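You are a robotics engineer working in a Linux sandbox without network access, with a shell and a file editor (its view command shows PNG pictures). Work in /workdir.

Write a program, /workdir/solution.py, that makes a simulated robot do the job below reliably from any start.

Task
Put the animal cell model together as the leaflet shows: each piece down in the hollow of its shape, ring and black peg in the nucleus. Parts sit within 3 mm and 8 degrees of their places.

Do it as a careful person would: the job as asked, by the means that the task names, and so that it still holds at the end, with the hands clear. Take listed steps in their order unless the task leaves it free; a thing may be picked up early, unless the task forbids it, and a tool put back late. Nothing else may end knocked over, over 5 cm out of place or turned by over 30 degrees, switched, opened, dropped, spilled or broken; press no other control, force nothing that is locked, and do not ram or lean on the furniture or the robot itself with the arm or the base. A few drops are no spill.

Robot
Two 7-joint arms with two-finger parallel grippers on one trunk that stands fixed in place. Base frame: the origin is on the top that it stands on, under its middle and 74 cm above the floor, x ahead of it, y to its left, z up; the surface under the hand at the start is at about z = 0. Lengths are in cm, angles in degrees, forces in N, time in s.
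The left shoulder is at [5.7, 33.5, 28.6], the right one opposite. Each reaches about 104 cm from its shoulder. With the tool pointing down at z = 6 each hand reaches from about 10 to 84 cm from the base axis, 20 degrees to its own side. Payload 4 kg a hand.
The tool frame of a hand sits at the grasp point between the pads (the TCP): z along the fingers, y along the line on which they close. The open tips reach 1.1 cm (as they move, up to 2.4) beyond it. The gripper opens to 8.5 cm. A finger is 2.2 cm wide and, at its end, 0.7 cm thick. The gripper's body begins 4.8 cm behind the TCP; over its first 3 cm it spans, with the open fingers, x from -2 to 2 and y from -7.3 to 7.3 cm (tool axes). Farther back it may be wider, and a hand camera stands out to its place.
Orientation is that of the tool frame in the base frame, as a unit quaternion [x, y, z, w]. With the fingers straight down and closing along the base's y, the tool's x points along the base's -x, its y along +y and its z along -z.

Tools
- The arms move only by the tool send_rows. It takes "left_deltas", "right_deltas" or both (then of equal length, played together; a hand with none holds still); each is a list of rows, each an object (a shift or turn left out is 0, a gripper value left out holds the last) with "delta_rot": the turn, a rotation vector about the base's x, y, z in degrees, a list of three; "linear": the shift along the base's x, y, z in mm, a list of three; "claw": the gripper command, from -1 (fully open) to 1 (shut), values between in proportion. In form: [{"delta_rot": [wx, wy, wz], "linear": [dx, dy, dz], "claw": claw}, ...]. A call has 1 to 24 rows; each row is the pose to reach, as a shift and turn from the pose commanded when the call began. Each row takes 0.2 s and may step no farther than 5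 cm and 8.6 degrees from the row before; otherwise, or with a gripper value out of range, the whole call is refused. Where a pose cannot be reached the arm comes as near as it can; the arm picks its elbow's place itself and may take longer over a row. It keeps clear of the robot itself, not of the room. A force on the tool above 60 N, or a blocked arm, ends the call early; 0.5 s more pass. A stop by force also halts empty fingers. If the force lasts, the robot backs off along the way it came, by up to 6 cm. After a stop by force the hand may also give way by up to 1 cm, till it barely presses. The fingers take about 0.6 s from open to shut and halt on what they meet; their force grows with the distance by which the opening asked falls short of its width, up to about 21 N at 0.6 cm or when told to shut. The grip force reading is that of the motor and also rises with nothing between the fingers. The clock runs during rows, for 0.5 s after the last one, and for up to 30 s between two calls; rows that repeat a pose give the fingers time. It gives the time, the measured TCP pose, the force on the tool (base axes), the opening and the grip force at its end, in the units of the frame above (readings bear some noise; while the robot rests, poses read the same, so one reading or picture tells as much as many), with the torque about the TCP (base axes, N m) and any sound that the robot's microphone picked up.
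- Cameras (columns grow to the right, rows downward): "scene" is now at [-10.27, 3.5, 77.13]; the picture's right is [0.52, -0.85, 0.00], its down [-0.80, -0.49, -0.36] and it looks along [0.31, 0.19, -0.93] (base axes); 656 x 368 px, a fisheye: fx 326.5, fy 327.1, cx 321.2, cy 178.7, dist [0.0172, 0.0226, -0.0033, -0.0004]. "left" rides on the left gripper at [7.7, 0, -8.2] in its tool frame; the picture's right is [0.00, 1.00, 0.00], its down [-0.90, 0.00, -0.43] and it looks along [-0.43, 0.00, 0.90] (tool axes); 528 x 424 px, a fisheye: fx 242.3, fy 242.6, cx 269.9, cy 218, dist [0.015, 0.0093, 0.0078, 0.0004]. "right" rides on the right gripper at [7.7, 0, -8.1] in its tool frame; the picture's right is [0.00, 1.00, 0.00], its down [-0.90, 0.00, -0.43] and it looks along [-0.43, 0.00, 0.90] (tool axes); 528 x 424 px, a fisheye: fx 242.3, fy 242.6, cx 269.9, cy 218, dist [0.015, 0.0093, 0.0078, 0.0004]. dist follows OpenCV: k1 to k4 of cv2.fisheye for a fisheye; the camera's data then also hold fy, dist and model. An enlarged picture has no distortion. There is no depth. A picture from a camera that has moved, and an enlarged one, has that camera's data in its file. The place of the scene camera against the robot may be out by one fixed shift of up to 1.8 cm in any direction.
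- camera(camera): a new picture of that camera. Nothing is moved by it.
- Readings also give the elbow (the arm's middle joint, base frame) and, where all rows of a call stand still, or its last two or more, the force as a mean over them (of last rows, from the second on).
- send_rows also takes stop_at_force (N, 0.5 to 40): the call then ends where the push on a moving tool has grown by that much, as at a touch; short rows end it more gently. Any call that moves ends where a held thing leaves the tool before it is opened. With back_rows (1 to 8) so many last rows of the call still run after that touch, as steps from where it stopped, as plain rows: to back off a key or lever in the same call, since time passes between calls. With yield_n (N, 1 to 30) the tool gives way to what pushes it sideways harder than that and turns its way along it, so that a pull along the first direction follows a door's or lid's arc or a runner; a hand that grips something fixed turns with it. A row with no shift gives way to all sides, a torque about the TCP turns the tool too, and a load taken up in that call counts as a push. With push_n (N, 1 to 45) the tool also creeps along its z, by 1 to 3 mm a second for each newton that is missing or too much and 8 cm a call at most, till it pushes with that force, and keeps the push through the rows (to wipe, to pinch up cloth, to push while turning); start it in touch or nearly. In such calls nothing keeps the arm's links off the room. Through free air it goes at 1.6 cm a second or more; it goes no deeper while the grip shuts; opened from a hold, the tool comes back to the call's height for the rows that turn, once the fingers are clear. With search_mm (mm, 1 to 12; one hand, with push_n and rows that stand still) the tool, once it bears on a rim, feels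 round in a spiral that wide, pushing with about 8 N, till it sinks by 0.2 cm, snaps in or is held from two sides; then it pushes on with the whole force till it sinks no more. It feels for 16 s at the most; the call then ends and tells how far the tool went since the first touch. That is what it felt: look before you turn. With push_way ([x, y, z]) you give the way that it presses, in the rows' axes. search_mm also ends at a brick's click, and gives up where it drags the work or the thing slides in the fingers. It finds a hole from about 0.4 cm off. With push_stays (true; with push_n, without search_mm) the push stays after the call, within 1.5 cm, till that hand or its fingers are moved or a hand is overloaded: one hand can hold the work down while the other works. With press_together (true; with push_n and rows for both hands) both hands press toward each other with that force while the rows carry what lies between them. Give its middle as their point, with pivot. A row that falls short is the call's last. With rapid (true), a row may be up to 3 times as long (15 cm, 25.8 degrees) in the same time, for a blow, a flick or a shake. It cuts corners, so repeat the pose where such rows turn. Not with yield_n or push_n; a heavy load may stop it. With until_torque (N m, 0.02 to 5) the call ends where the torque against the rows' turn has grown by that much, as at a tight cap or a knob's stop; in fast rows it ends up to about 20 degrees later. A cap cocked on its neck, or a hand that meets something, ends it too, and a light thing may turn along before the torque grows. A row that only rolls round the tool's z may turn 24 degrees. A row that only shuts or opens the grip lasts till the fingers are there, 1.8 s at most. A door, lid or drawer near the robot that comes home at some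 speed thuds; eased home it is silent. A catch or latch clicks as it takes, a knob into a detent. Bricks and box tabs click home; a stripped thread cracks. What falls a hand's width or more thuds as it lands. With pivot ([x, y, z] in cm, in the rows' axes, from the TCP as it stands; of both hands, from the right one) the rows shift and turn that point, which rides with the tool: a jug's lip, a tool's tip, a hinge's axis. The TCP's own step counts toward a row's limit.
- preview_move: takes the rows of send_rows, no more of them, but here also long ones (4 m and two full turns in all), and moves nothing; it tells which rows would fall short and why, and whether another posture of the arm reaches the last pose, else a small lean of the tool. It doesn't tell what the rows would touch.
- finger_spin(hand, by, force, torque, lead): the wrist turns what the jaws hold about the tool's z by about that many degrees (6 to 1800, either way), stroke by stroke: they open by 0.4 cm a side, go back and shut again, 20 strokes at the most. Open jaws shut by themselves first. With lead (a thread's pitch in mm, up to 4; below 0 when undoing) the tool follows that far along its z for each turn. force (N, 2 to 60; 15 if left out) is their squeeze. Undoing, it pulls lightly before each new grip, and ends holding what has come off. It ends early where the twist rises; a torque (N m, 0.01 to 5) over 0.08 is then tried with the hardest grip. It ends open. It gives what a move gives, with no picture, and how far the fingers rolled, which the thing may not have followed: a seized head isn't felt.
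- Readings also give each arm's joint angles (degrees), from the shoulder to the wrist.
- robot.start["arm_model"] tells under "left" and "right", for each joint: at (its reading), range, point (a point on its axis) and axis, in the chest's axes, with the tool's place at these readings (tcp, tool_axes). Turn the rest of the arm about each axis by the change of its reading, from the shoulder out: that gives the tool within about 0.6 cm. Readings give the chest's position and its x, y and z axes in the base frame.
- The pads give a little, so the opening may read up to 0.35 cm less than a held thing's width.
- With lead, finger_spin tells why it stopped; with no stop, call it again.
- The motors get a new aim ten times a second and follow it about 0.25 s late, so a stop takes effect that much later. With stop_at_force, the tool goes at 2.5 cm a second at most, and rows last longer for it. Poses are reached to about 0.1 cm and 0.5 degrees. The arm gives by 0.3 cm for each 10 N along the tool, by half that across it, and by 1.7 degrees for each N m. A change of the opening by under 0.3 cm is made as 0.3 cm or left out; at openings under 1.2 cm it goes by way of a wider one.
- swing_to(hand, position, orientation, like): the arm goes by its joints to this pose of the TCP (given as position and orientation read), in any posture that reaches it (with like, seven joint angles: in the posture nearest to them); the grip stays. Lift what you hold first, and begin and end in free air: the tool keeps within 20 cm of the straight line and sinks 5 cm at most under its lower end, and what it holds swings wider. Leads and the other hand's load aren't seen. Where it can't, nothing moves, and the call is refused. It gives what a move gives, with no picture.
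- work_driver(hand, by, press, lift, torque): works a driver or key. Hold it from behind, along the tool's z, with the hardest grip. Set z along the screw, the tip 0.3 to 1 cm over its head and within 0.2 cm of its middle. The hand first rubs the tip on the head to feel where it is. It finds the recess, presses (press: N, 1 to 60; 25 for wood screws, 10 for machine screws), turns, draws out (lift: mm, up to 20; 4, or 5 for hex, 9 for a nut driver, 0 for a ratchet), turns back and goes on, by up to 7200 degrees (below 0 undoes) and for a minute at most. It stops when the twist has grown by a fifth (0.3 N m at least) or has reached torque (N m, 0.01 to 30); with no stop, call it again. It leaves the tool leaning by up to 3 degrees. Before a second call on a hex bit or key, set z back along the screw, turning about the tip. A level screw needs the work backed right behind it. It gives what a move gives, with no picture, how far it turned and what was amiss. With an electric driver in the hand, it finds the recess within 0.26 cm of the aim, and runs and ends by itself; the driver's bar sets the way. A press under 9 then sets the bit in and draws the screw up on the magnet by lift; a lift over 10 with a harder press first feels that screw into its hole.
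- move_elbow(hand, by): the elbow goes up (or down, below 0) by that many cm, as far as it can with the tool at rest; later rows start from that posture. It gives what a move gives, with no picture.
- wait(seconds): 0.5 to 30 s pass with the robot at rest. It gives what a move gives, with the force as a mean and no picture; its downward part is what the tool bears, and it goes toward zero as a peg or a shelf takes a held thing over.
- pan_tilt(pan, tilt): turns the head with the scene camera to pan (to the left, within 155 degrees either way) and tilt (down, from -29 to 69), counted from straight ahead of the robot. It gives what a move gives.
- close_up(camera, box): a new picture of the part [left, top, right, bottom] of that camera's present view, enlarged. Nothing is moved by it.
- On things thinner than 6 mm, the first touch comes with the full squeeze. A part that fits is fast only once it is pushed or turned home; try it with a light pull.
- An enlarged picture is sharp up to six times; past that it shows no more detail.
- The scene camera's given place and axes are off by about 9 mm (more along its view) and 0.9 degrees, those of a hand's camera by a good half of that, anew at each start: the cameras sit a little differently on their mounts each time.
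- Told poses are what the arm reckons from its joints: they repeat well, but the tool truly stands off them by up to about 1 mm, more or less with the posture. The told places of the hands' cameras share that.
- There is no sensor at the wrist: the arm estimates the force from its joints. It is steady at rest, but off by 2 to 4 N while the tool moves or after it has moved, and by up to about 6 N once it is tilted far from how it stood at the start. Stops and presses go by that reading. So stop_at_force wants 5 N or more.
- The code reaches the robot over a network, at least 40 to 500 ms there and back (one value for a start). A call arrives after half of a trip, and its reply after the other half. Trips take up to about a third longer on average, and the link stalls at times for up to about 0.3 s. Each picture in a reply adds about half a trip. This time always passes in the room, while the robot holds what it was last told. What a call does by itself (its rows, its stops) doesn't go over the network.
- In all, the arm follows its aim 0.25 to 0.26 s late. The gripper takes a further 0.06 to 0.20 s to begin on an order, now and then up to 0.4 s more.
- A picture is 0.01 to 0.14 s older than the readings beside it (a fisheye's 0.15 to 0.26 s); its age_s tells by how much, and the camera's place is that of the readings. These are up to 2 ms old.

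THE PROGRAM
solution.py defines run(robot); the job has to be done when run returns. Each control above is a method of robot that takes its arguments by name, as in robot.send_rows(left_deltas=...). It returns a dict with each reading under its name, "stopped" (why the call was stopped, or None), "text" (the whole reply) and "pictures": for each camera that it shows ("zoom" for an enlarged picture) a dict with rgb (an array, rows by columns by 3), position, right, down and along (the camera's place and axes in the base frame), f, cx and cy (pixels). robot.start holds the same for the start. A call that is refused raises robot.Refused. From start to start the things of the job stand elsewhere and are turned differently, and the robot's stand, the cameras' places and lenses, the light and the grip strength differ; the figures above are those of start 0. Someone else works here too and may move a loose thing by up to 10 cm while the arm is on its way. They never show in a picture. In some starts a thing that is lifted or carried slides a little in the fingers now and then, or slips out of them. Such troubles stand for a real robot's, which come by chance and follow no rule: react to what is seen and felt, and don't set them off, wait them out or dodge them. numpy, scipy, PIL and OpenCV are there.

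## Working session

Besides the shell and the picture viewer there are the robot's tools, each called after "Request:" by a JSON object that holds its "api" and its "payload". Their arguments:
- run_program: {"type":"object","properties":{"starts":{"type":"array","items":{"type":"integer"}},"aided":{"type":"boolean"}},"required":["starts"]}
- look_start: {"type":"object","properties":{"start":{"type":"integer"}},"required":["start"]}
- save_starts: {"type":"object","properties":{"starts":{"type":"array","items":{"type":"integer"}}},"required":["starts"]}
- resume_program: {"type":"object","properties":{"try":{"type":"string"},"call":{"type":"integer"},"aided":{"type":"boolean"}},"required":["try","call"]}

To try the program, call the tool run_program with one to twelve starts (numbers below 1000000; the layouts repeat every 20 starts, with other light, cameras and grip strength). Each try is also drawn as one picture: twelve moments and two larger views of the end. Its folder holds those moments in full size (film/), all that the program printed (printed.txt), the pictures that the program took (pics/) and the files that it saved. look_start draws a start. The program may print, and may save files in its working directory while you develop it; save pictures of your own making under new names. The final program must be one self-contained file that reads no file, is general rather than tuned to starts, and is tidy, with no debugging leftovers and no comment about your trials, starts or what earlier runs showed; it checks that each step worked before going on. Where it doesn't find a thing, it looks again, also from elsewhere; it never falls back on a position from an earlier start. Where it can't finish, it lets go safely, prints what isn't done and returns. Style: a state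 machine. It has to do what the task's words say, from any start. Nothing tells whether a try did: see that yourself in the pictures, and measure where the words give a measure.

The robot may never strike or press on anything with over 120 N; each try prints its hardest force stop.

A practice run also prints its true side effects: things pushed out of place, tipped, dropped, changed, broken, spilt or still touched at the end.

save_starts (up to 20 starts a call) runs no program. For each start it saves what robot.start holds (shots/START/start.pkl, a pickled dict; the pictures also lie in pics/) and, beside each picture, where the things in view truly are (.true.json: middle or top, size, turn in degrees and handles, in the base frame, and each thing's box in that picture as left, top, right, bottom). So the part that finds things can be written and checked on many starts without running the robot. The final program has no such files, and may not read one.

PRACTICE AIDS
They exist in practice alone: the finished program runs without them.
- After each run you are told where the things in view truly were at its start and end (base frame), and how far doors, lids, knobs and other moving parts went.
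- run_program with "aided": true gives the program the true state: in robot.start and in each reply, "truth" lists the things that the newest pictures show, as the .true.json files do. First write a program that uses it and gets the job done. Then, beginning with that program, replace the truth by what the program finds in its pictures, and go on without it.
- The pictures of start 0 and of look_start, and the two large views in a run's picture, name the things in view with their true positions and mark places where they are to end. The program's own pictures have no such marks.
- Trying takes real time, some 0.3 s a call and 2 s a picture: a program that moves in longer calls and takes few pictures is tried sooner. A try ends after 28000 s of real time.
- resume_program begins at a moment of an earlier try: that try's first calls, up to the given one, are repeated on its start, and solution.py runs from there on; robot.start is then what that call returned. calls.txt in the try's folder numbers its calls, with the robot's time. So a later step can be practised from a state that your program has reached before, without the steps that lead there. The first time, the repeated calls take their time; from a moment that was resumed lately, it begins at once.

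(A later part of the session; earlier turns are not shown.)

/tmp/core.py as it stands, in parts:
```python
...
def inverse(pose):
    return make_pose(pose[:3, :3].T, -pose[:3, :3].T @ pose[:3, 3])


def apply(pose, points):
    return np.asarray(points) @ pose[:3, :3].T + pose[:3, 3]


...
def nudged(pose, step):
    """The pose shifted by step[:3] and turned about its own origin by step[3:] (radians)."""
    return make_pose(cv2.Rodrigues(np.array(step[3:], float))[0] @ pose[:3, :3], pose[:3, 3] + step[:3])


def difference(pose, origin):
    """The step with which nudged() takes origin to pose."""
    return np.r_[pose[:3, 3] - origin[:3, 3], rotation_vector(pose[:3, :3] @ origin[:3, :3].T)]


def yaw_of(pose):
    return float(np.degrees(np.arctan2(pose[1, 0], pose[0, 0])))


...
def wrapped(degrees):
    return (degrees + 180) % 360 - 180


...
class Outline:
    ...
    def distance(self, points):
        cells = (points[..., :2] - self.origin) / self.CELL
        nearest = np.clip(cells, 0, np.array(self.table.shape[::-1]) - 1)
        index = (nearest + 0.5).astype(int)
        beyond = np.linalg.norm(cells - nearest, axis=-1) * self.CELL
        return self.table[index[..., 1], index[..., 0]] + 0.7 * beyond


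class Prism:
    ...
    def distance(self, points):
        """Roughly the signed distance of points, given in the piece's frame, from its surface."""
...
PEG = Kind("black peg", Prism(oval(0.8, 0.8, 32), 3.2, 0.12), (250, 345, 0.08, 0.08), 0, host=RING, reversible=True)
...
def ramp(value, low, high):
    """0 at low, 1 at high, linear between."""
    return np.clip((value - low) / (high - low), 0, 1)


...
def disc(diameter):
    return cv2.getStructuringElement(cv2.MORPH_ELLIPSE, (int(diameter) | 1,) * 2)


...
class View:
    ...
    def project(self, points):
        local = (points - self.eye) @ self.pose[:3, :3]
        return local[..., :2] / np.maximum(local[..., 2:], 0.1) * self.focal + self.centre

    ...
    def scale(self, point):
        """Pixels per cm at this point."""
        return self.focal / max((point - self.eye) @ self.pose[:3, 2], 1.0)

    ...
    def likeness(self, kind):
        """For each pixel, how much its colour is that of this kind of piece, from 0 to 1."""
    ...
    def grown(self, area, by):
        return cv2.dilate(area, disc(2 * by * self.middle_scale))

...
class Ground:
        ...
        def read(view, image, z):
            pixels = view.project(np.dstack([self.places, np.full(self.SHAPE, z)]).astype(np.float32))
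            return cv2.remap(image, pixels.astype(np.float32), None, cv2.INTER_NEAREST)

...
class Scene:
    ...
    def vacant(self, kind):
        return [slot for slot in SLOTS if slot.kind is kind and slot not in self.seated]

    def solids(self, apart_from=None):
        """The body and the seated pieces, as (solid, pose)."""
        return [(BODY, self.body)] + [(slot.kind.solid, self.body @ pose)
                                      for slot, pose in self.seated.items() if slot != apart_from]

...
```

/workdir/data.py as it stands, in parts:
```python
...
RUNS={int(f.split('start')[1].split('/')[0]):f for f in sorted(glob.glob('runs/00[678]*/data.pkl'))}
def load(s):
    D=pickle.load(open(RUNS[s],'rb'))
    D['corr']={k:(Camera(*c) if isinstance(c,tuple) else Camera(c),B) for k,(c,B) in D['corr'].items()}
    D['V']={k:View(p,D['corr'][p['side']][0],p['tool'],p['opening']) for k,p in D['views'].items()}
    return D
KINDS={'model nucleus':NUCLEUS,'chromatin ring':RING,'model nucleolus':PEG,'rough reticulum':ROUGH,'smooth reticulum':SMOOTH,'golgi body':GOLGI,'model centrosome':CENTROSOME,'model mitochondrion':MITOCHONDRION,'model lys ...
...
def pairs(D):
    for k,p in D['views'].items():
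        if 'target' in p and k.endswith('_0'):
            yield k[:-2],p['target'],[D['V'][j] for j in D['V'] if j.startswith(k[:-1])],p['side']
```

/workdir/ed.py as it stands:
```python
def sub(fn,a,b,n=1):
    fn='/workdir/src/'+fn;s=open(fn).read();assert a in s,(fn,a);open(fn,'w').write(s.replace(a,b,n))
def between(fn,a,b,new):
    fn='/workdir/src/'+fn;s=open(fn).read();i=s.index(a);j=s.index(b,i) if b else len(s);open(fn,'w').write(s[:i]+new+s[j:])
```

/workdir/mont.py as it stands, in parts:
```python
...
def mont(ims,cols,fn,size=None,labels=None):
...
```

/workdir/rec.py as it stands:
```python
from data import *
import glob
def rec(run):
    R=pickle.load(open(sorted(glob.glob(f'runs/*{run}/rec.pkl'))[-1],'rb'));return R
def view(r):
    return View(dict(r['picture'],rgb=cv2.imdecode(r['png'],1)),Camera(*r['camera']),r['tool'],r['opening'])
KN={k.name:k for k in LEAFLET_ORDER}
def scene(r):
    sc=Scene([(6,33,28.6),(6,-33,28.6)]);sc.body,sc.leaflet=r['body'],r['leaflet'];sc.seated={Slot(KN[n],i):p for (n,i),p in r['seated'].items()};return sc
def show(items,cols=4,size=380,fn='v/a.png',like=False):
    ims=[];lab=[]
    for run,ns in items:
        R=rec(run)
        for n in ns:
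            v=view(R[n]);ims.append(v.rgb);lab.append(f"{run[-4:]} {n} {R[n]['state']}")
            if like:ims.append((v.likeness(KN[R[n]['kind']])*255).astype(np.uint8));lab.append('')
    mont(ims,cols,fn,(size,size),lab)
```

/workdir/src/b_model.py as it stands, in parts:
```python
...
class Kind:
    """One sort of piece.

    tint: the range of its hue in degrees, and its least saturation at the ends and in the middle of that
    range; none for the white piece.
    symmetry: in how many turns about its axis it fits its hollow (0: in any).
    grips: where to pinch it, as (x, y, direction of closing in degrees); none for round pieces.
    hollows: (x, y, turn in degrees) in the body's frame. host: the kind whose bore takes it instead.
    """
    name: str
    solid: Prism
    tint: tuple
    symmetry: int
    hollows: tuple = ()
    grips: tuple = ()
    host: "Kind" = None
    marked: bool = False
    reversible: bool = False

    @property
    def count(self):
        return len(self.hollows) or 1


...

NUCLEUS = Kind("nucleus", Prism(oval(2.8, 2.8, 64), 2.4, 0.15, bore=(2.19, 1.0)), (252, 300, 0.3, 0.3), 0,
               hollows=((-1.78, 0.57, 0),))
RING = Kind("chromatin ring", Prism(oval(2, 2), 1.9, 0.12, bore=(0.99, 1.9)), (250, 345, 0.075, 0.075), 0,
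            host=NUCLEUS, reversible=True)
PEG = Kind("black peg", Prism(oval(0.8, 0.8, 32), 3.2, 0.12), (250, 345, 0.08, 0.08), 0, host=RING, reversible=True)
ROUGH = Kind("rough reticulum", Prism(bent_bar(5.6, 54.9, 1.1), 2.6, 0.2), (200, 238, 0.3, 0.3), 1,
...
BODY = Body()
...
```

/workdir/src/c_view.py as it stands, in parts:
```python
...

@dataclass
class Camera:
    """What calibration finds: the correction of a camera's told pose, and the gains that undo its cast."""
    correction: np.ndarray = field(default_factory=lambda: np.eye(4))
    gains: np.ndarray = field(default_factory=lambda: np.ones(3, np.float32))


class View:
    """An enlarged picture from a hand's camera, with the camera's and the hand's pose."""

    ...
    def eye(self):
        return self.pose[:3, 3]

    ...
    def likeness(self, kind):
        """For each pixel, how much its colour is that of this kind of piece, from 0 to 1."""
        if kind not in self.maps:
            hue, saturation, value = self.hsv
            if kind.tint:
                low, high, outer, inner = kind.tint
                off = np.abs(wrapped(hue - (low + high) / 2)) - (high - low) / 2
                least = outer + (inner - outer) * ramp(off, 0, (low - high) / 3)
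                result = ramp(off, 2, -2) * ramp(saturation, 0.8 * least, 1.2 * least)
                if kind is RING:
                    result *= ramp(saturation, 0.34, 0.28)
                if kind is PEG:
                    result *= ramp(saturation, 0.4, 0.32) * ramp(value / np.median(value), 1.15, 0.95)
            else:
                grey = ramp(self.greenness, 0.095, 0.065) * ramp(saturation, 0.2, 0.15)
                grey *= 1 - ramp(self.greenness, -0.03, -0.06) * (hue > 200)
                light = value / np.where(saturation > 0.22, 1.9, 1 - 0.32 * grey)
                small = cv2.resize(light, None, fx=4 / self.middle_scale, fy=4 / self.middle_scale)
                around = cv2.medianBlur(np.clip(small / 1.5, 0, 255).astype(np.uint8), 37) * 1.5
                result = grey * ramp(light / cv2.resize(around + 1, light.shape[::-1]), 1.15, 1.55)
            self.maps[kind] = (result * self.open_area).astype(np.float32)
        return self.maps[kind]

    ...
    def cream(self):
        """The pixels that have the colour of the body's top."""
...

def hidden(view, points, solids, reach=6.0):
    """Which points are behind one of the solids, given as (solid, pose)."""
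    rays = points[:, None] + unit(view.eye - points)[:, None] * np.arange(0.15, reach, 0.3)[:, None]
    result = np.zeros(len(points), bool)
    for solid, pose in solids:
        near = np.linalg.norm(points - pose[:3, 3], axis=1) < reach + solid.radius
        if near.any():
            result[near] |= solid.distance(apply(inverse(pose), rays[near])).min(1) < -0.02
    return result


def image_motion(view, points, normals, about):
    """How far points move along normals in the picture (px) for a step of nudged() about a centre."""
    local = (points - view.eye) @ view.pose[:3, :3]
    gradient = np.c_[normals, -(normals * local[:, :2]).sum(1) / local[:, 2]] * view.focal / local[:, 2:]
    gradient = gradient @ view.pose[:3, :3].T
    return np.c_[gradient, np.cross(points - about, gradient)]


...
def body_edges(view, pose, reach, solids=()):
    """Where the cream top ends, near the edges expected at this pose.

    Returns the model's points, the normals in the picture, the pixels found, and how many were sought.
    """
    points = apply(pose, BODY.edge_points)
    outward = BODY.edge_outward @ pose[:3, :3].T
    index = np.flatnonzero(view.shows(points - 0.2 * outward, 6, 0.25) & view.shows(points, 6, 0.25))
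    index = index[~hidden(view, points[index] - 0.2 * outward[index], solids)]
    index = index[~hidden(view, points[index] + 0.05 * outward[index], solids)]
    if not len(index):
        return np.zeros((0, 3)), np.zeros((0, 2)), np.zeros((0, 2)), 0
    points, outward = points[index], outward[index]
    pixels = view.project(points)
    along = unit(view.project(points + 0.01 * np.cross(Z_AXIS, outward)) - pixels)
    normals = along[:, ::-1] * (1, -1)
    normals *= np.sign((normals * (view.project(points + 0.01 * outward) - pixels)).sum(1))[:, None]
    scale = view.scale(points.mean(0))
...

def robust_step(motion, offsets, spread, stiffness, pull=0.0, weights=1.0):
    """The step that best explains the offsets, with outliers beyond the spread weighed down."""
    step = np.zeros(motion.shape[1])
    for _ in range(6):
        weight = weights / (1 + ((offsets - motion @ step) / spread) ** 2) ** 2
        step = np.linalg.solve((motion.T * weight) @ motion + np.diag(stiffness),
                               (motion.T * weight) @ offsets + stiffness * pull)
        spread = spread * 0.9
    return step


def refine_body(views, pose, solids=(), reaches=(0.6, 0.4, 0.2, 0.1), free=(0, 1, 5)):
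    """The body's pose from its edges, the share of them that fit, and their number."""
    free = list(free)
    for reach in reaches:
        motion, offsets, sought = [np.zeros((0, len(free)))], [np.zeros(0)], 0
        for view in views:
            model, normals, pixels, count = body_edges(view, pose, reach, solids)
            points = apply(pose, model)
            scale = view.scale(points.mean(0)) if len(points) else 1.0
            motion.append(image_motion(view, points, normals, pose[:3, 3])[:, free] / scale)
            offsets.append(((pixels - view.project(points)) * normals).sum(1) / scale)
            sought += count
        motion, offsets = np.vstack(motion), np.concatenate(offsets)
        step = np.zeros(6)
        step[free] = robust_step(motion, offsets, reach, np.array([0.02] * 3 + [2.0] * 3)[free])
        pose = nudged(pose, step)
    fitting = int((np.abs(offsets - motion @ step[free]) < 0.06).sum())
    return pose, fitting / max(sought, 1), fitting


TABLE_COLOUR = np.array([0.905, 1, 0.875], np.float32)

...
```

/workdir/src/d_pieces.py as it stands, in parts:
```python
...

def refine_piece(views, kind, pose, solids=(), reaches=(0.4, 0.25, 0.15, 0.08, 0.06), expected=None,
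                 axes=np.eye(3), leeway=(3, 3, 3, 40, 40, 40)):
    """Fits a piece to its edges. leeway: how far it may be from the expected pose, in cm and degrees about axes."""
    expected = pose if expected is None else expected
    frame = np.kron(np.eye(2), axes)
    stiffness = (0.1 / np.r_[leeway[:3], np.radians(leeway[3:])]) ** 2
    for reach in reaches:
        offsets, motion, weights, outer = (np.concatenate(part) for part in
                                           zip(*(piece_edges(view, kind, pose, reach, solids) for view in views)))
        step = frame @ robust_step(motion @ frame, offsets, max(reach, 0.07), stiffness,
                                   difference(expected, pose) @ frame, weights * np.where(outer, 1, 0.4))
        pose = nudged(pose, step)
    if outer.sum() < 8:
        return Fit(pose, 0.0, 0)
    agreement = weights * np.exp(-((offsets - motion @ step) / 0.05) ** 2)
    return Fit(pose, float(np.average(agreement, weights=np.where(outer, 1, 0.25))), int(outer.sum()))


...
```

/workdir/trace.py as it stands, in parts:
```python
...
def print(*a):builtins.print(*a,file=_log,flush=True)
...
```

```bash
cd /workdir && cat > t1.py <<'E'
from rec import *
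ims=[];lab=[]
def like(v):
    hue,sat,val=v.hsv;rel=val/np.median(val)
    violet=ramp(v.greenness,-0.015,-0.035)*ramp(np.abs(wrapped(hue-295)),62,52)*ramp(sat,0.4,0.32)*ramp(rel,1.15,0.95)
    near=v.grown(cv2.morphologyEx((violet>0.5).astype(np.uint8),cv2.MORPH_OPEN,disc(0.3*v.middle_scale)),1.5)
    return np.maximum(violet,near*ramp(rel,0.45,0.35)*ramp(v.greenness,0.07,0.05)*ramp(sat,0.4,0.32))*v.open_area
def add(v,p,l):
    r=int(v.scale(p)*4);u=tuple(v.project(p))
    ims.extend([cv2.getRectSubPix(x,(2*r,2*r),u) for x in (v.rgb,(v.likeness(PEG)*255).astype(np.uint8),(like(v)*255).astype(np.uint8))]);lab.extend([l,'',''])
for s in RUNS:
    D=load(s)
    for name,t,vs,side in pairs(D):
        if KINDS[t['name']] is PEG:
            for v in vs[:2]:add(v,np.array(t['centre']),str(s))
for run,ns in (('009_start3',[33,35,36,39]),('009_start2',None)):
    R=rec(run)
    for n in ns or [i for i,r in enumerate(R) if r['kind']=='black peg'][:10]:
        add(view(R[n]),R[n]['point'],f'{n} {R[n]["state"]}')
mont(ims,12,'v/a.png',(150,150),lab)
E
python3 t1.py
```

```text
(no output)
```

View /workdir/v/a.png

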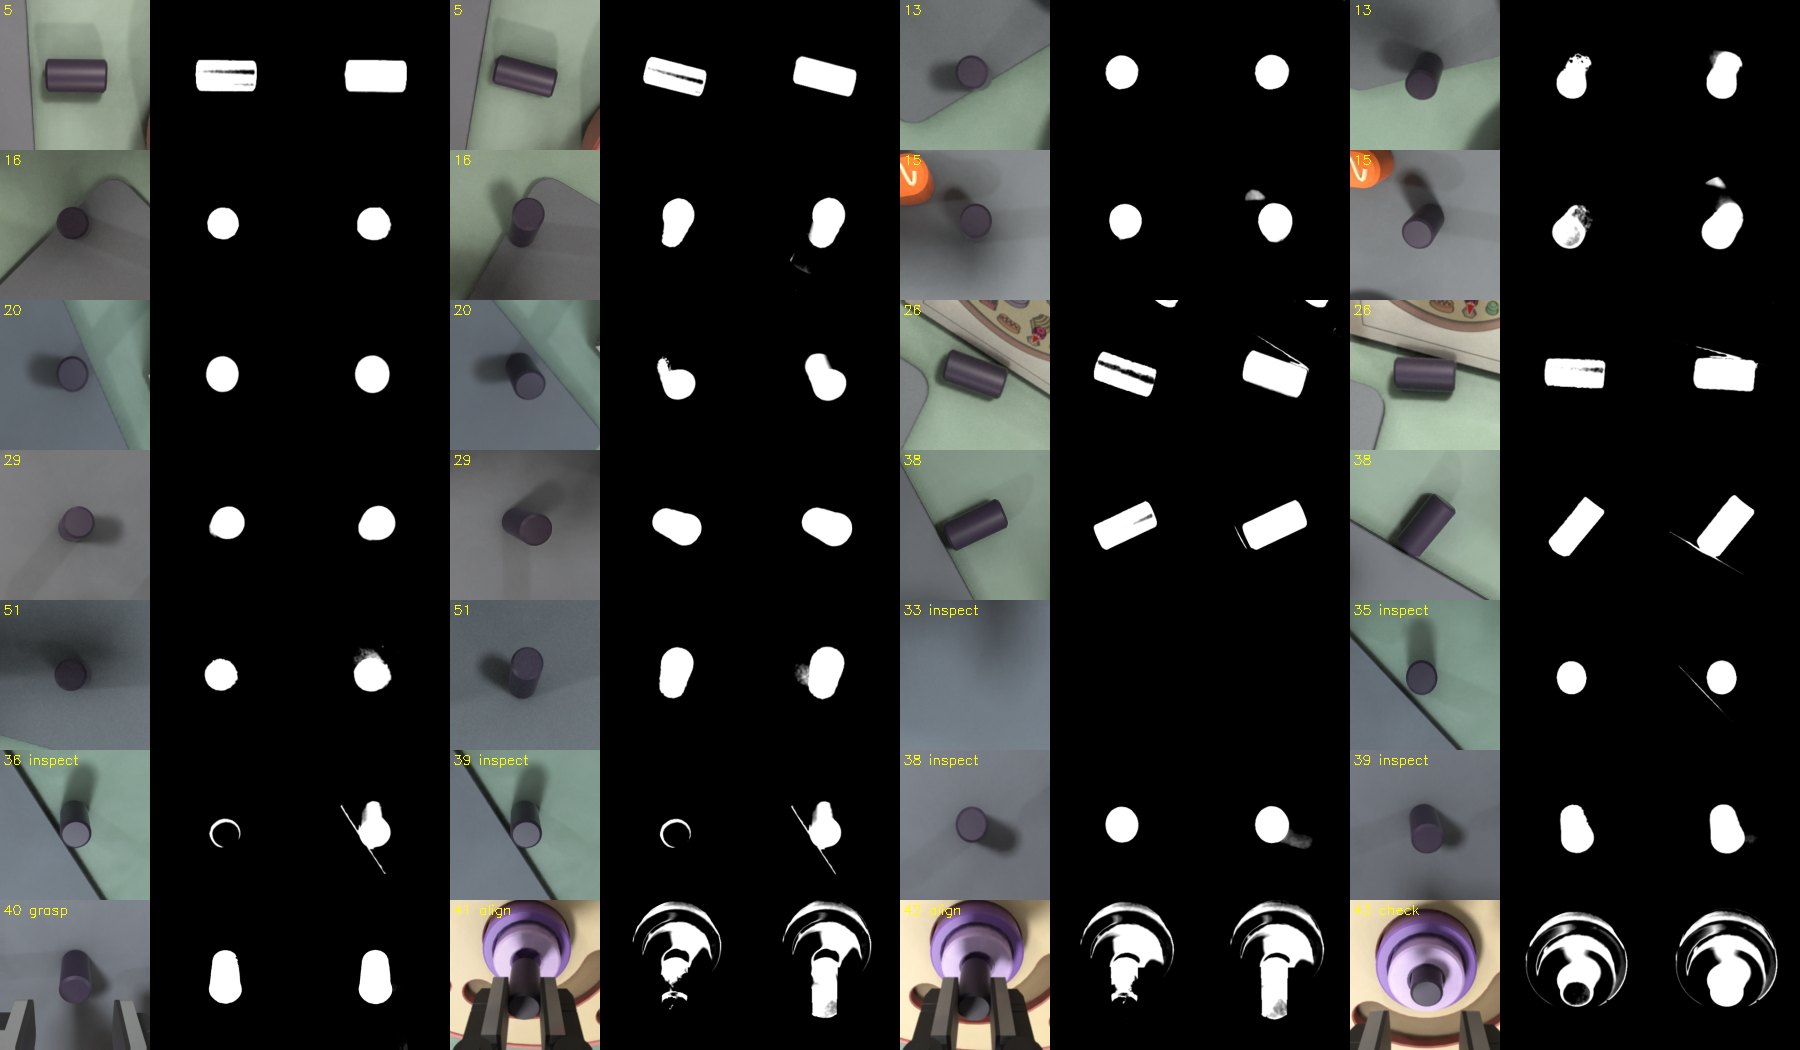

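```bash
cd /workdir && cat > e1.py <<'E'
from ed import *
sub('b_model.py','bore=(2.19, 1.0)','bore=(2.19, 0.8)')
sub('c_view.py','''            if kind.tint:
''','''            if kind is PEG:
                shade = value / np.median(value)
                violet = ramp(self.greenness, -0.015, -0.035) * ramp(np.abs(hue - 295), 62, 52) * ramp(shade, 1.15, 0.95)
                violet *= ramp(saturation, 0.4, 0.32)
                core = cv2.morphologyEx((violet > 0.5).astype(np.uint8), cv2.MORPH_OPEN, disc(0.3 * self.middle_scale))
                black = ramp(shade, 0.41, 0.35) * ramp(self.greenness, 0.07, 0.05) * ramp(saturation, 0.4, 0.32)
                result = np.maximum(violet, black * self.grown(core, 1.5))
            elif kind.tint:
''')
sub('c_view.py','''                if kind is PEG:
                    result *= ramp(saturation, 0.4, 0.32) * ramp(value / np.median(value), 1.15, 0.95)
''','')
sub('b_model.py','(250, 345, 0.08, 0.08), 0, host=RING','(), 0, host=RING')
sub('b_model.py','none for the white piece','none for the black and the white piece')
E
python3 e1.py
cat > t2.py <<'E'
from rec import *
import sys
def overlay(v,body,solids,reach=0.1):
    im=v.rgb.copy();model,nr,px,n=body_edges(v,body,reach,solids)
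    for p in v.project(apply(body,BODY.edge_points)):cv2.circle(im,tuple((p*16).astype(int)),14,(0,0,255),-1,cv2.LINE_AA,4)
    for p in px:cv2.circle(im,tuple((p*16).astype(int)),20,(0,255,0),-1,cv2.LINE_AA,4)
    return im
if __name__=='__main__':
    R=rec(sys.argv[1]);ims=[];lab=[]
    for n in map(int,sys.argv[2:]):
        r=R[n];v=view(r);sc=scene(r);k=KN[r['kind']]
        sol=sc.solids()[1:]+([(k.solid,r['tool']@r['in_hand'])] if r['in_hand'] is not None else [])
        ims+=[overlay(v,sc.body,sol,0.3),v.cream.astype(np.uint8)*255];lab+=[f"{n} {r['state']}",'']
    mont(ims,4,'v/a.png',(460,460),lab)
E
grep -n "body \[" runs/009_start[234]/log.txt | awk -F's0' '{split($2,a," "); if (a[1]+0<0.7) print}' | cut -c1-120; python3 t2.py 009_start2 66 69 115 60
```

```text
runs/009_start2/log.txt:2:    body [0] [0.06, -0.12, 0.0] -0.2 s0.39 n217
runs/009_start2/log.txt:3:    body [0] [-0.0, -0.03, 0.41] -0.1 s1.00 n557
runs/009_start2/log.txt:4:    body [0] [-0.0, -0.0, 0.0] 0.0 s0.39 n218
runs/009_start2/log.txt:8:    body [2] [-0.29, 0.15, 0.38] -0.1 s1.00 n558
runs/009_start2/log.txt:9:    body [3] [0.08, -0.19, 0.54] 0.0 s1.00 n291
runs/009_start2/log.txt:10:    body [4] [0.29, -0.15, 0.46] -0.0 s1.00 n295
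runs/009_start2/log.txt:16:    body [12] [-0.16, -0.02, 0.34] 0.1 s1.00 n558
runs/009_start2/log.txt:17:    body [13] [-0.05, -0.07, 0.4] 0.0 s1.00 n277
runs/009_start2/log.txt:172:    body [66] [-0.36, 0.74, -0.69] 3.1 s0.46 n38
runs/009_start2/log.txt:173:    body [67] [-0.14, 0.09, 0.0] -0.9 s0.68 n380
runs/009_start2/log.txt:182:    body [69] [-0.39, 0.68, -0.7] 3.0 s0.42 n35
runs/009_start2/log.txt:183:    body [70] [-0.13, 0.09, 0.0] -0.9 s0.67 n373
runs/009_start2/log.txt:192:    body [72] [-0.36, 0.73, -0.64] 3.2 s0.47 n38
runs/009_start2/log.txt:193:    body [73] [-0.12, 0.08, 0.0] -0.9 s0.69 n387
runs/009_start2/log.txt:243:    body [86] [-0.09, -0.0, 0.02] 0.2 s0.60 n47
runs/009_start2/log.txt:344:    body [115] [-0.69, -0.38, -0.51] -2.5 s0.35 n33
runs/009_start2/log.txt:345:    body [116] [-0.13, 0.08, 0.0] -0.8 s0.49 n271
runs/009_start2/log.txt:347:    body [116] [-0.01, -0.0, 0.0] -0.0 s0.62 n269
runs/009_start2/log.txt:351:    body [117] [-0.67, -0.36, -0.48] -2.1 s0.36 n32
runs/009_start2/log.txt:352:    body [118] [-0.11, 0.07, 0.0] -0.8 s0.49 n274
runs/009_start2/log.txt:354:    body [118] [-0.01, -0.0, 0.0] -0.0 s0.61 n267
runs/009_start2/log.txt:358:    body [119] [-0.71, -0.36, -0.46] -2.3 s0.35 n32
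runs/009_start2/log.txt:359:    body [120] [-0.12, 0.06, 0.0] -0.8 s0.47 n262
runs/009_start2/log.txt:361:    body [120] [-0.01, -0.0, 0.0] -0.0 s0.63 n276
runs/009_start2/log.txt:365:    body [121] [-0.68, -0.38, -0.48] -2.0 s0.37 n33
runs/009_start2/log.txt:366:    body [122] [-0.1, 0.08, 0.0] -0.8 s0.50 n280
runs/009_start2/log.txt:368:    body [122] [-0.01, -0.0, 0.0] -0.0 s0.64 n283
runs/009_start2/log.txt:385:    body [127] [-0.08, 0.04, -0.11] 0.1 s0.64 n50
runs/009_start2/log.txt:388:    body [128] [0.07, 0.02, 0.06] 0.0 s0.63 n41
runs/009_start2/log.txt:394:    body [129] [-0.1, 0.0, -0.23] -0.2 s0.49 n36
runs/009_start2/log.txt:420:    body [136] [-0.09, 0.03, 0.0] -0.8 s0.42 n232
runs/009_start2/log.txt:421:    body [136] [-0.06, 0.02, -0.16] -0.1 s0.68 n280
runs/009_start2/log.txt:422:    body [136] [-0.01, -0.0, 0.0] 0.0 s0.56 n235
runs/009_start2/log.txt:426:    body [138, 139] [0.02, 0.07, 0.06] 0.0 s0.66 n234
runs/009_start2/log.txt:429:    body [140, 141] [0.03, -0.01, -0.03] 0.0 s0.68 n245
runs/009_start2/log.txt:433:    body [142, 143] [-0.01, -0.02, 0.01] -0.1 s0.68 n196
runs/009_start2/log.txt:463:    body [225] [-0.12, 0.06, 0.0] -0.8 s0.45 n252
runs/009_start2/log.txt:464:    body [225] [-0.06, 0.01, -0.13] -0.1 s0.67 n286
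runs/009_start2/log.txt:465:    body [225] [-0.0, -0.0, 0.0] -0.0 s0.57 n250
runs/009_start2/log.txt:469:    body [227, 228] [0.01, 0.06, -0.01] 0.0 s0.66 n236
runs/009_start2/log.txt:473:    body [229, 230] [-0.02, -0.02, -0.01] -0.1 s0.66 n206
runs/009_start2/log.txt:501:    body [310] [0.28, -0.29, 0.0] -0.8 s0.44 n247
runs/009_start2/log.txt:502:    body [310] [-0.06, 0.01, -0.14] -0.1 s0.68 n286
runs/009_start2/log.txt:503:    body [310] [-0.0, -0.0, 0.0] -0.0 s0.58 n249
runs/009_start2/log.txt:507:    body [312, 313] [-0.01, 0.02, 0.04] 0.0 s0.67 n246
runs/009_start2/log.txt:511:    body [314, 315] [-0.02, -0.02, -0.06] -0.0 s0.66 n204
runs/009_start3/log.txt:3:    body [0] [0.06, -0.0, 0.24] -0.1 s1.00 n558
runs/009_start3/log.txt:7:    body [1] [0.09, -0.4, 0.27] 0.0 s1.00 n558
runs/009_start3/log.txt:8:    body [2] [0.01, 0.15, 0.32] 0.0 s1.00 n281
runs/009_start3/log.txt:9:    body [3] [0.02, 0.1, 0.5] -0.0 s1.00 n319
runs/009_start3/log.txt:10:    body [4] [0.61, 0.38, 0.4] -0.0 s1.00 n486
runs/009_start3/log.txt:15:    body [11] [-0.03, -0.37, -0.38] 0.2 s1.00 n558
runs/009_start3/log.txt:146:    body [84] [0.04, -0.04, 0.06] 0.0 s1.00 n67
runs/009_start3/log.txt:241:    body [107] [0.13, 0.0, 0.02] 0.3 s0.50 n35
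runs/009_start3/log.txt:242:    body [108] [0.29, 0.01, 0.0] -1.0 s0.61 n340
runs/009_start3/log.txt:248:    body [109] [0.01, 0.13, 0.04] -0.1 s0.56 n34
runs/009_start3/log.txt:251:    body [110] [-0.01, -0.06, 0.0] 0.0 s0.63 n29
runs/009_start3/log.txt:345:    body [138] [0.07, 0.12, 0.04] 0.0 s0.67 n44
runs/009_start3/log.txt:348:    body [139] [0.04, -0.03, 0.04] -0.1 s0.69 n38
runs/009_start3/log.txt:367:    body [144] [0.03, -0.06, 0.03] -0.1 s0.51 n38
runs/009_start3/log.txt:368:    body [145] [0.32, 0.03, 0.0] -1.0 s0.53 n297
runs/009_start3/log.txt:370:    body [145] [0.0, 0.0, 0.0] -0.0 s0.69 n297
runs/009_start3/log.txt:374:    body [146] [-0.03, 0.06, 0.02] -0.0 s0.50 n37
runs/009_start3/log.txt:375:    body [147] [0.35, 0.04, 0.0] -1.0 s0.51 n287
runs/009_start3/log.txt:377:    body [147] [0.0, 0.0, 0.0] -0.0 s0.68 n294
runs/009_start3/log.txt:381:    body [148] [-0.07, 0.02, 0.03] 0.0 s0.48 n35
runs/009_start3/log.txt:382:    body [149] [0.33, 0.05, 0.0] -1.0 s0.50 n281
runs/009_start3/log.txt:384:    body [149] [0.0, 0.0, 0.0] -0.0 s0.66 n284
runs/009_start3/log.txt:388:    body [150] [-0.06, 0.02, 0.03] -0.0 s0.51 n38
runs/009_start3/log.txt:389:    body [151] [-0.04, 0.02, 0.0] -1.0 s0.51 n282
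runs/009_start3/log.txt:391:    body [151] [0.0, 0.0, 0.0] -0.0 s0.65 n280
runs/009_start3/log.txt:421:    body [159] [0.32, 0.05, 0.0] -1.2 s0.46 n254
runs/009_start3/log.txt:422:    body [159] [-0.08, 0.05, -0.21] 0.2 s0.69 n295
runs/009_start3/log.txt:423:    body [159] [-0.0, -0.0, 0.0] 0.0 s0.59 n256
runs/009_start3/log.txt:426:    body [161, 162] [-0.01, -0.03, 0.01] 0.1 s0.65 n213
runs/009_start3/log.txt:457:    body [185] [0.34, 0.02, 0.0] -1.2 s0.51 n287
runs/009_start3/log.txt:459:    body [185] [0.0, 0.0, 0.0] -0.0 s0.67 n286
runs/009_start3/log.txt:491:    body [209] [0.34, 0.07, 0.0] -1.3 s0.51 n283
runs/009_start3/log.txt:493:    body [209] [0.0, 0.0, 0.0] -0.0 s0.67 n284
runs/009_start4/log.txt:2:    body [0] [-0.01, 0.01, 0.0] 1.0 s0.21 n115
runs/009_start4/log.txt:4:    body [0] [0.03, -0.01, 0.0] 0.1 s0.22 n122
runs/009_start4/log.txt:7:    body [1] [0.21, -0.1, -1.34] -0.2 s1.00 n558
runs/009_start4/log.txt:10:    body [4] [0.78, -1.37, -0.98] -0.1 s1.00 n527
runs/009_start4/log.txt:15:    body [11] [0.38, 0.13, 0.66] 0.1 s1.00 n557
runs/009_start4/log.txt:238:    body [146] [-0.05, 0.0, 0.03] 0.0 s0.69 n91
runs/009_start4/log.txt:328:    body [178, 179] [0.01, -0.04, -0.1] -0.0 s0.63 n168
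runs/009_start4/log.txt:342:    body [184] [-0.0, 0.04, 0.01] 0.0 s0.66 n51
runs/009_start4/log.txt:345:    body [185] [0.02, -0.0, 0.02] -0.0 s0.62 n39
runs/009_start4/log.txt:453:    body [214] [-0.05, -0.38, -0.83] 1.8 s0.64 n42
runs/009_start4/log.txt:454:    body [215] [0.29, -0.01, 0.0] 0.7 s0.46 n241
runs/009_start4/log.txt:455:    body [215] [-0.08, -0.03, -0.19] -0.0 s0.66 n251
runs/009_start4/log.txt:456:    body [215] [-0.0, 0.0, 0.0] 0.0 s0.62 n239
runs/009_start4/log.txt:460:    body [216] [-0.17, -0.3, -0.67] 2.0 s0.62 n44
runs/009_start4/log.txt:461:    body [217] [0.28, -0.02, 0.0] 0.7 s0.45 n238
runs/009_start4/log.txt:462:    body [217] [-0.07, -0.03, -0.18] -0.1 s0.65 n248
runs/009_start4/log.txt:463:    body [217] [-0.0, 0.0, 0.0] 0.0 s0.60 n233
runs/009_start4/log.txt:467:    body [218] [-0.17, -0.3, -0.59] 2.1 s0.62 n44
runs/009_start4/log.txt:468:    body [219] [-0.09, -0.03, 0.0] 0.7 s0.45 n236
runs/009_start4/log.txt:469:    body [219] [-0.08, -0.03, -0.2] -0.1 s0.66 n251
runs/009_start4/log.txt:470:    body [219] [-0.0, 0.0, 0.0] 0.0 s0.61 n235
runs/009_start4/log.txt:474:    body [220] [-0.19, -0.29, -0.61] 2.1 s0.64 n43
runs/009_start4/log.txt:475:    body [221] [0.26, -0.04, 0.0] 0.7 s0.46 n240
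runs/009_start4/log.txt:476:    body [221] [-0.07, -0.03, -0.17] -0.0 s0.65 n247
runs/009_start4/log.txt:477:    body [221] [-0.0, 0.0, 0.0] 0.0 s0.61 n235
runs/009_start4/log.txt:495:    body [226] [-0.15, -0.26, -0.65] 2.0 s0.62 n42
runs/009_start4/log.txt:496:    body [227] [-0.09, -0.02, 0.0] 0.7 s0.46 n243
runs/009_start4/log.txt:497:    body [227] [-0.07, -0.03, -0.18] -0.1 s0.64 n247
runs/009_start4/log.txt:498:    body [227] [-0.0, 0.0, 0.0] 0.0 s0.63 n243
runs/009_start4/log.txt:502:    body [228] [-0.22, -0.27, -0.59] 2.1 s0.64 n44
runs/009_start4/log.txt:503:    body [229] [-0.09, -0.04, 0.0] 0.7 s0.46 n243
runs/009_start4/log.txt:504:    body [229] [-0.08, -0.04, -0.2] -0.1 s0.65 n246
runs/009_start4/log.txt:505:    body [229] [-0.0, 0.0, 0.0] 0.0 s0.62 n242
runs/009_start4/log.txt:509:    body [230] [-0.09, -0.29, -0.71] 1.9 s0.61 n43
runs/009_start4/log.txt:510:    body [231] [0.26, -0.01, 0.0] 0.7 s0.45 n239
runs/009_start4/log.txt:511:    body [231] [-0.09, -0.04, -0.21] -0.1 s0.65 n249
runs/009_start4/log.txt:512:    body [231] [-0.0, 0.0, 0.0] 0.0 s0.59 n229
runs/009_start4/log.txt:516:    body [232] [-0.06, -0.36, -0.74] 1.7 s0.67 n44
runs/009_start4/log.txt:517:    body [233] [-0.09, -0.02, 0.0] 0.7 s0.45 n236
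runs/009_start4/log.txt:518:    body [233] [-0.08, -0.04, -0.2] -0.0 s0.65 n246
runs/009_start4/log.txt:519:    body [233] [-0.0, 0.0, 0.0] 0.0 s0.60 n233
runs/009_start4/log.txt:538:    body [238] [-0.2, -0.15, -0.05] -0.1 s0.62 n41
runs/009_start4/log.txt:551:    body [241] [0.28, -0.02, 0.0] 0.7 s0.46 n257
runs/009_start4/log.txt:552:    body [241] [-0.06, -0.04, -0.18] -0.1 s0.62 n264
runs/009_start4/log.txt:553:    body [241] [-0.0, 0.01, 0.0] -0.0 s0.57 n245
runs/009_start4/log.txt:558:    body [243, 244] [-0.01, -0.01, 0.05] -0.1 s0.68 n186
runs/009_start4/log.txt:563:    body [245] [0.06, 0.04, 0.04] 0.1 s0.69 n188
runs/009_start4/log.txt:574:    body [248, 249] [-0.05, -0.04, -0.03] -0.1 s0.65 n213
runs/009_start4/log.txt:584:    body [251] [-0.03, -0.04, -0.02] -0.0 s0.60 n54
runs/009_start4/log.txt:587:    body [252] [0.03, -0.02, -0.05] -0.0 s0.60 n50
runs/009_start4/log.txt:594:    body [253] [0.01, 0.02, 0.05] -0.0 s0.60 n76
runs/009_start4/log.txt:596:    body [254, 255] [0.07, 0.06, 0.06] -0.0 s0.49 n157
```

View /workdir/v/a.png

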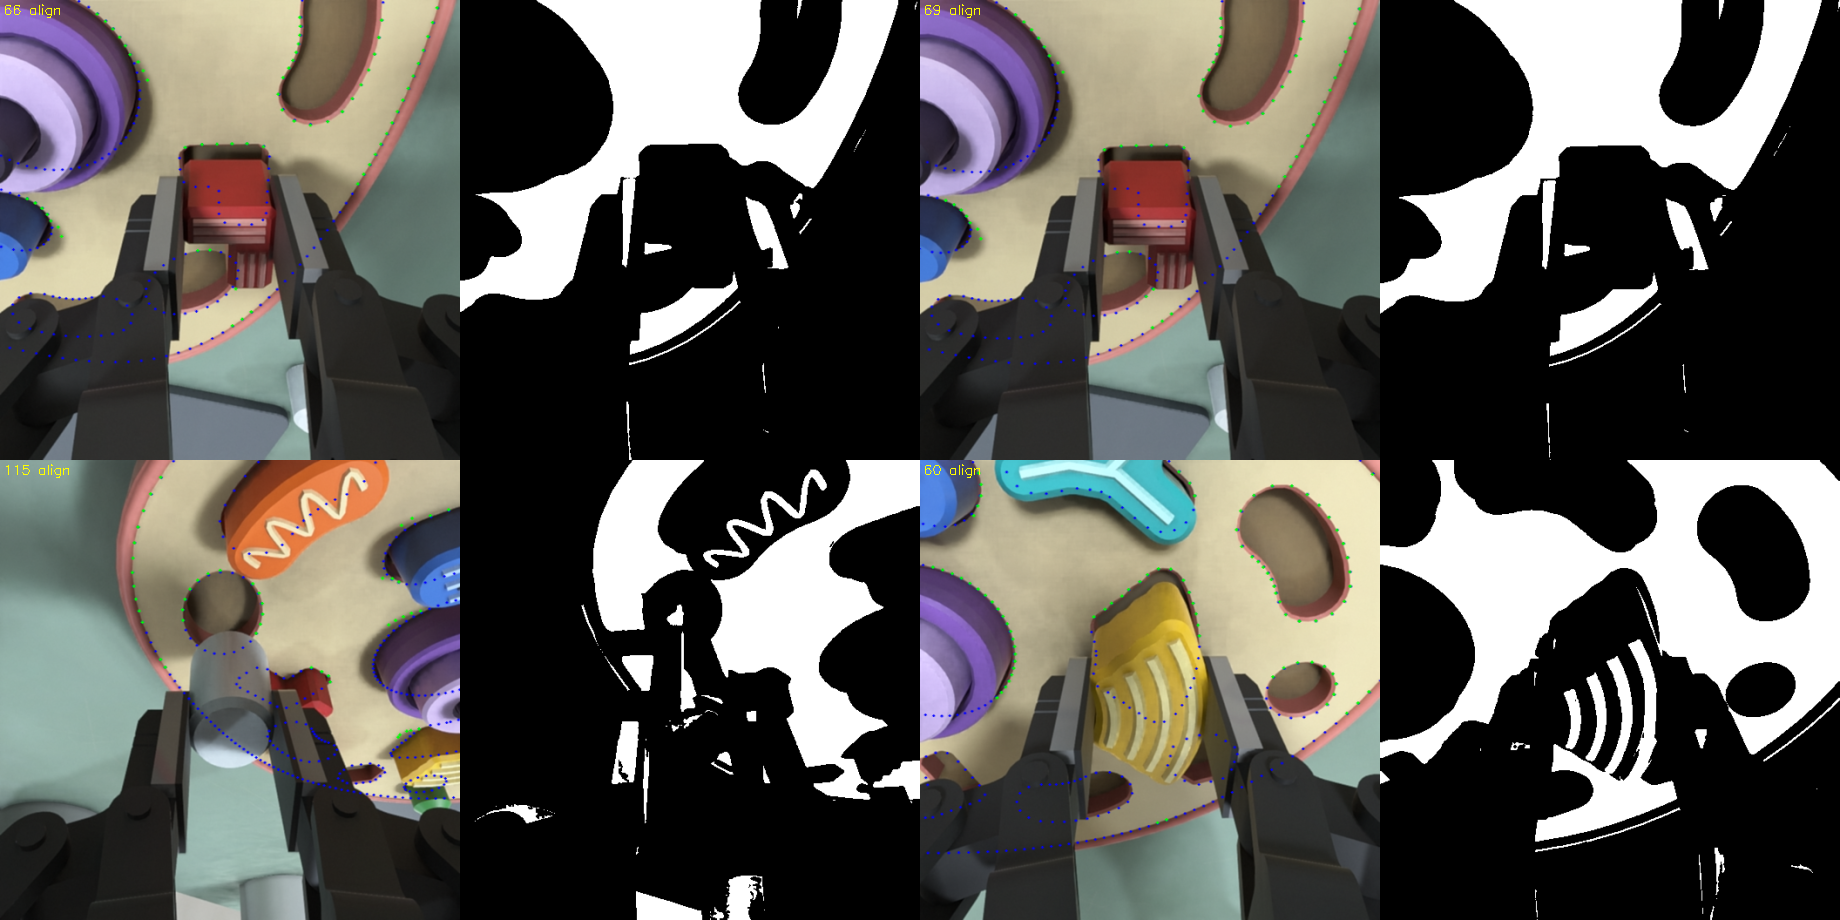

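```bash
cd /workdir && cat > e1.py <<'E'
from ed import *
sub('c_view.py','''    index = index[~hidden(view, points[index] - 0.2 * outward[index], solids)]
''','''    for solid, place in solids:  # the lips of filled hollows lie in shadow
        index = index[solid.distance(apply(inverse(place), points[index] - (0, 0, 0.5))) > 0.45]
    index = index[~hidden(view, points[index] - 0.2 * outward[index], solids)]
''')
between('c_view.py','def refine_body','TABLE_COLOUR','''def refine_body(views, pose, solids, reaches, leeway=(9, 9, 0.001, 0.001, 0.001, 9)):
    """Fits the body to its edges. leeway: how far it may be from this pose, in cm and degrees."""
    expected, stiffness = pose, stiffness_of(leeway)
    for reach in reaches:
        motion, offsets, sought = [], [], 0
        for view in views:
            model, normals, pixels, count = body_edges(view, pose, reach, solids)
            points = apply(pose, model)
            scale = view.scale(points.mean(0)) if len(points) else 1.0
            motion.append(image_motion(view, points, normals, pose[:3, 3]) / scale)
            offsets.append(((pixels - view.project(points)) * normals).sum(1) / scale)
            sought += count
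        motion, offsets = np.vstack(motion), np.concatenate(offsets)
        step = robust_step(motion, offsets, reach, stiffness, difference(expected, pose))
        pose = nudged(pose, step)
    fitting = int((np.abs(offsets - motion @ step) < 0.06).sum())
    return Fit(pose, fitting / max(sought, 1), fitting)


''')
sub('c_view.py','''def robust_step(motion, offsets, spread, stiffness, pull=0.0, weights=1.0):''','''def stiffness_of(leeway):
    return (0.1 / np.r_[leeway[:3], np.radians(leeway[3:])]) ** 2


def robust_step(motion, offsets, spread, stiffness, pull, weights=1.0):''')
s=open('src/d_pieces.py').read();i=s.index('@dataclass\nclass Fit');j=s.index('def refine_piece')
open('src/d_pieces.py','w').write(s[:i]+s[j:])
sub('d_pieces.py','''    frame = np.kron(np.eye(2), axes)
    stiffness = (0.1 / np.r_[leeway[:3], np.radians(leeway[3:])]) ** 2
''','''    frame, stiffness = np.kron(np.eye(2), axes), stiffness_of(leeway)
''')
sub('c_view.py','''def hidden(view''','''@dataclass
class Fit:
    """A thing's pose, how well the pictures bear it out (0 to 1), and by how many edge points."""
    pose: np.ndarray
    quality: float
    count: int


def hidden(view''')
E
python3 e1.py
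cat > t3.py <<'E'
from rec import *
from multiprocessing import Pool
def one(run):
    R=rec(run);out=[];B=[r['body'] for r in R if r['state']=='inspect'][0]
    for n,r in enumerate(R):
        if r['state'] in('align','check'):
            v=view(r)
            if np.linalg.norm(v.eye-r['point'])>30:continue
            sc=scene(r);k=KN[r['kind']]
            sol=[(s.kind.solid,B@s.pose) for s in sc.seated]+([(k.solid,r['tool']@r['in_hand'])] if r['in_hand'] is not None else [(k.solid,B@min(sc.vacant(k),key=lambda s:np.linalg.norm((B@s.pose)[:3,3]-r['point'])).pose)])
            row=[]
            for reaches,lee in (((.25,.15,.1),(.2,.2,.1,.001,.001,.5)),((.7,.4,.2,.1),(1,1,.1,.001,.001,3))):
                f=refine_body([v],B,sol,reaches,lee);p=apply(inverse(B),r['point']);row+=[*(apply(f.pose,p)-r['point']),wrapped(yaw_of(f.pose)-yaw_of(B)),f.quality,f.count]
            out.append((run,n,r['state'],r['kind'][:5],r['side'][0],np.array(row)))
    return out
if __name__=='__main__':
    O=sum(Pool(3).map(one,['009_start2','009_start3','009_start4']),[])
    np.set_printoptions(suppress=True,linewidth=200,precision=2)
    A=np.array([o[5] for o in O]);print(np.abs(A).mean(0),A.std(0))
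    for o in O:
        a=o[5]
        if a[4]<.75 or a[5]<25 or np.abs(a[:3]).max()>.13 or np.abs(a[:2]-a[6:8]).max()>.05:print(*o)
E
python3 t3.py
```

```text
[ 0.04  0.05  0.02  0.07  0.92 54.05  0.05  0.05  0.02  0.13  0.92 54.01] [ 0.06  0.06  0.02  0.09  0.09 36.55  0.06  0.06  0.02  0.16  0.09 36.54]
009_start2 81 align mitoc r [ 0.04  0.04  0.   -0.    0.96 24.    0.04  0.04  0.01 -0.12  0.96 24.  ]
009_start2 105 align lysos l [-0.02  0.04  0.01  0.05  1.   20.   -0.02  0.04  0.    0.1   1.   20.  ]
009_start2 106 check lysos l [ 0.04  0.02  0.   -0.02  0.89 24.    0.04  0.01  0.   -0.05  0.89 24.  ]
009_start2 115 align vacuo r [ 0.05  0.04  0.   -0.08  0.58 26.    0.06  0.06  0.01 -0.23  0.56 25.  ]
009_start2 117 align vacuo r [ 0.05  0.03  0.02 -0.1   0.64 28.    0.06  0.05  0.03 -0.27  0.62 28.  ]
009_start2 119 align vacuo r [ 0.05  0.02  0.01 -0.06  0.59 26.    0.06  0.03  0.02 -0.17  0.61 27.  ]
009_start2 121 align vacuo r [ 0.06  0.    0.01 -0.08  0.6  26.    0.07  0.01  0.02 -0.23  0.6  26.  ]
009_start2 127 align vacuo r [ 0.    0.   -0.   -0.02  1.   17.    0.01  0.01 -0.   -0.07  1.   17.  ]
009_start2 128 align vacuo r [ 0.07  0.04  0.   -0.09  0.94 16.    0.08  0.05  0.   -0.12  0.94 16.  ]
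009_start2 129 check vacuo r [ 0.01  0.03  0.   -0.01  1.    9.    0.03  0.04  0.   -0.04  1.    9.  ]
009_start2 133 align perox r [-0.01  0.06  0.01 -0.12  1.   24.   -0.    0.07  0.01 -0.32  1.   24.  ]
009_start2 134 align perox r [ 0.02  0.05  0.   -0.05  0.94 17.    0.03  0.07  0.   -0.28  0.94 17.  ]
009_start3 107 align mitoc r [ 0.09 -0.08  0.01  0.11  0.74 23.    0.09 -0.09  0.01  0.18  0.74 23.  ]
009_start3 109 align mitoc r [ 0.09 -0.05  0.01  0.07  0.8  24.    0.09 -0.05  0.01  0.09  0.8  24.  ]
009_start3 110 align mitoc r [ 0.08 -0.1   0.02  0.1   0.77 23.    0.08 -0.11  0.01  0.08  0.77 23.  ]
009_start3 122 align lysos r [ 0.02 -0.06  0.01  0.1   0.95 18.    0.03 -0.08  0.01  0.33  0.95 18.  ]
009_start3 123 check lysos r [ 0.05 -0.06 -0.    0.05  1.   24.    0.04 -0.08  0.    0.23  1.   25.  ]
009_start3 138 align vacuo r [ 0.09 -0.05  0.02  0.08  0.69 20.    0.1  -0.05  0.01  0.13  0.69 20.  ]
009_start3 139 align vacuo r [ 0.14 -0.08  0.02  0.09  0.68 17.    0.16 -0.1   0.    0.07  0.68 17.  ]
009_start3 144 align perox r [ 0.05 -0.06  0.01  0.01  0.84 21.    0.06 -0.07  0.    0.16  0.84 21.  ]
009_start3 146 align perox r [ 0.06 -0.04  0.    0.03  0.79 19.    0.08 -0.06 -0.    0.22  0.79 19.  ]
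009_start3 148 align perox r [ 0.05 -0.07  0.01  0.    0.79 19.    0.06 -0.09 -0.    0.19  0.79 19.  ]
009_start3 150 align perox r [ 0.05 -0.07  0.01  0.01  0.84 21.    0.06 -0.08  0.    0.18  0.84 21.  ]
009_start4 26 check nucle r [ -0.14  -0.06  -0.     0.11   1.   109.    -0.14  -0.06  -0.     0.12   1.   109.  ]
009_start4 144 align centr r [-0.16  0.01  0.05  0.06  0.91 86.   -0.17  0.01  0.04  0.06  0.91 86.  ]
009_start4 145 align centr r [-0.09  0.    0.02  0.08  0.71 59.   -0.09  0.    0.01  0.09  0.71 59.  ]
009_start4 146 align centr r [-0.14  0.01  0.03  0.08  0.74 67.   -0.15  0.01  0.02  0.08  0.74 67.  ]
009_start4 147 align centr r [-0.16  0.03  0.04  0.1   0.72 63.   -0.17  0.03  0.04  0.09  0.72 62.  ]
009_start4 154 align mitoc r [-0.14 -0.    0.04  0.03  1.   79.   -0.14  0.    0.04  0.06  1.   79.  ]
009_start4 156 check mitoc r [-0.15 -0.02 -0.   -0.03  1.   46.   -0.15 -0.02 -0.01 -0.02  1.   46.  ]
009_start4 174 align mitoc l [-0.05  0.02  0.01  0.06  0.83 24.   -0.05  0.03  0.01  0.06  0.79 23.  ]
009_start4 176 align mitoc l [-0.04  0.04  0.01  0.02  0.86 24.   -0.04  0.05  0.01 -0.01  0.86 24.  ]
009_start4 185 align mitoc l [-0.02  0.04  0.02  0.    0.83 24.   -0.03  0.04  0.02 -0.03  0.83 24.  ]
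009_start4 218 align perox r [ 0.01 -0.15  0.02  0.    0.85 41.    0.02 -0.15  0.01 -0.02  0.85 41.  ]
009_start4 220 align perox r [ 0.02 -0.13  0.02  0.01  0.85 41.    0.02 -0.13  0.01 -0.01  0.85 41.  ]
009_start4 251 align chrom r [-0.01 -0.05  0.02 -0.01  1.    6.   -0.03 -0.09  0.   -0.01  1.    7.  ]
009_start4 252 align chrom r [ 0.   -0.02  0.   -0.01  1.    5.    0.02 -0.03  0.   -0.04  1.    5.  ]
009_start4 253 check chrom r [-0.   -0.06  0.02 -0.02  1.   23.   -0.02 -0.08  0.   -0.1   1.   23.  ]
009_start4 254 check chrom r [-0.02 -0.03  0.01  0.    1.   10.   -0.01 -0.04  0.   -0.    1.   10.  ]
009_start4 255 check chrom r [ 0.06 -0.01  0.02  0.02  1.   14.    0.09 -0.02  0.    0.14  1.   13.  ]
```

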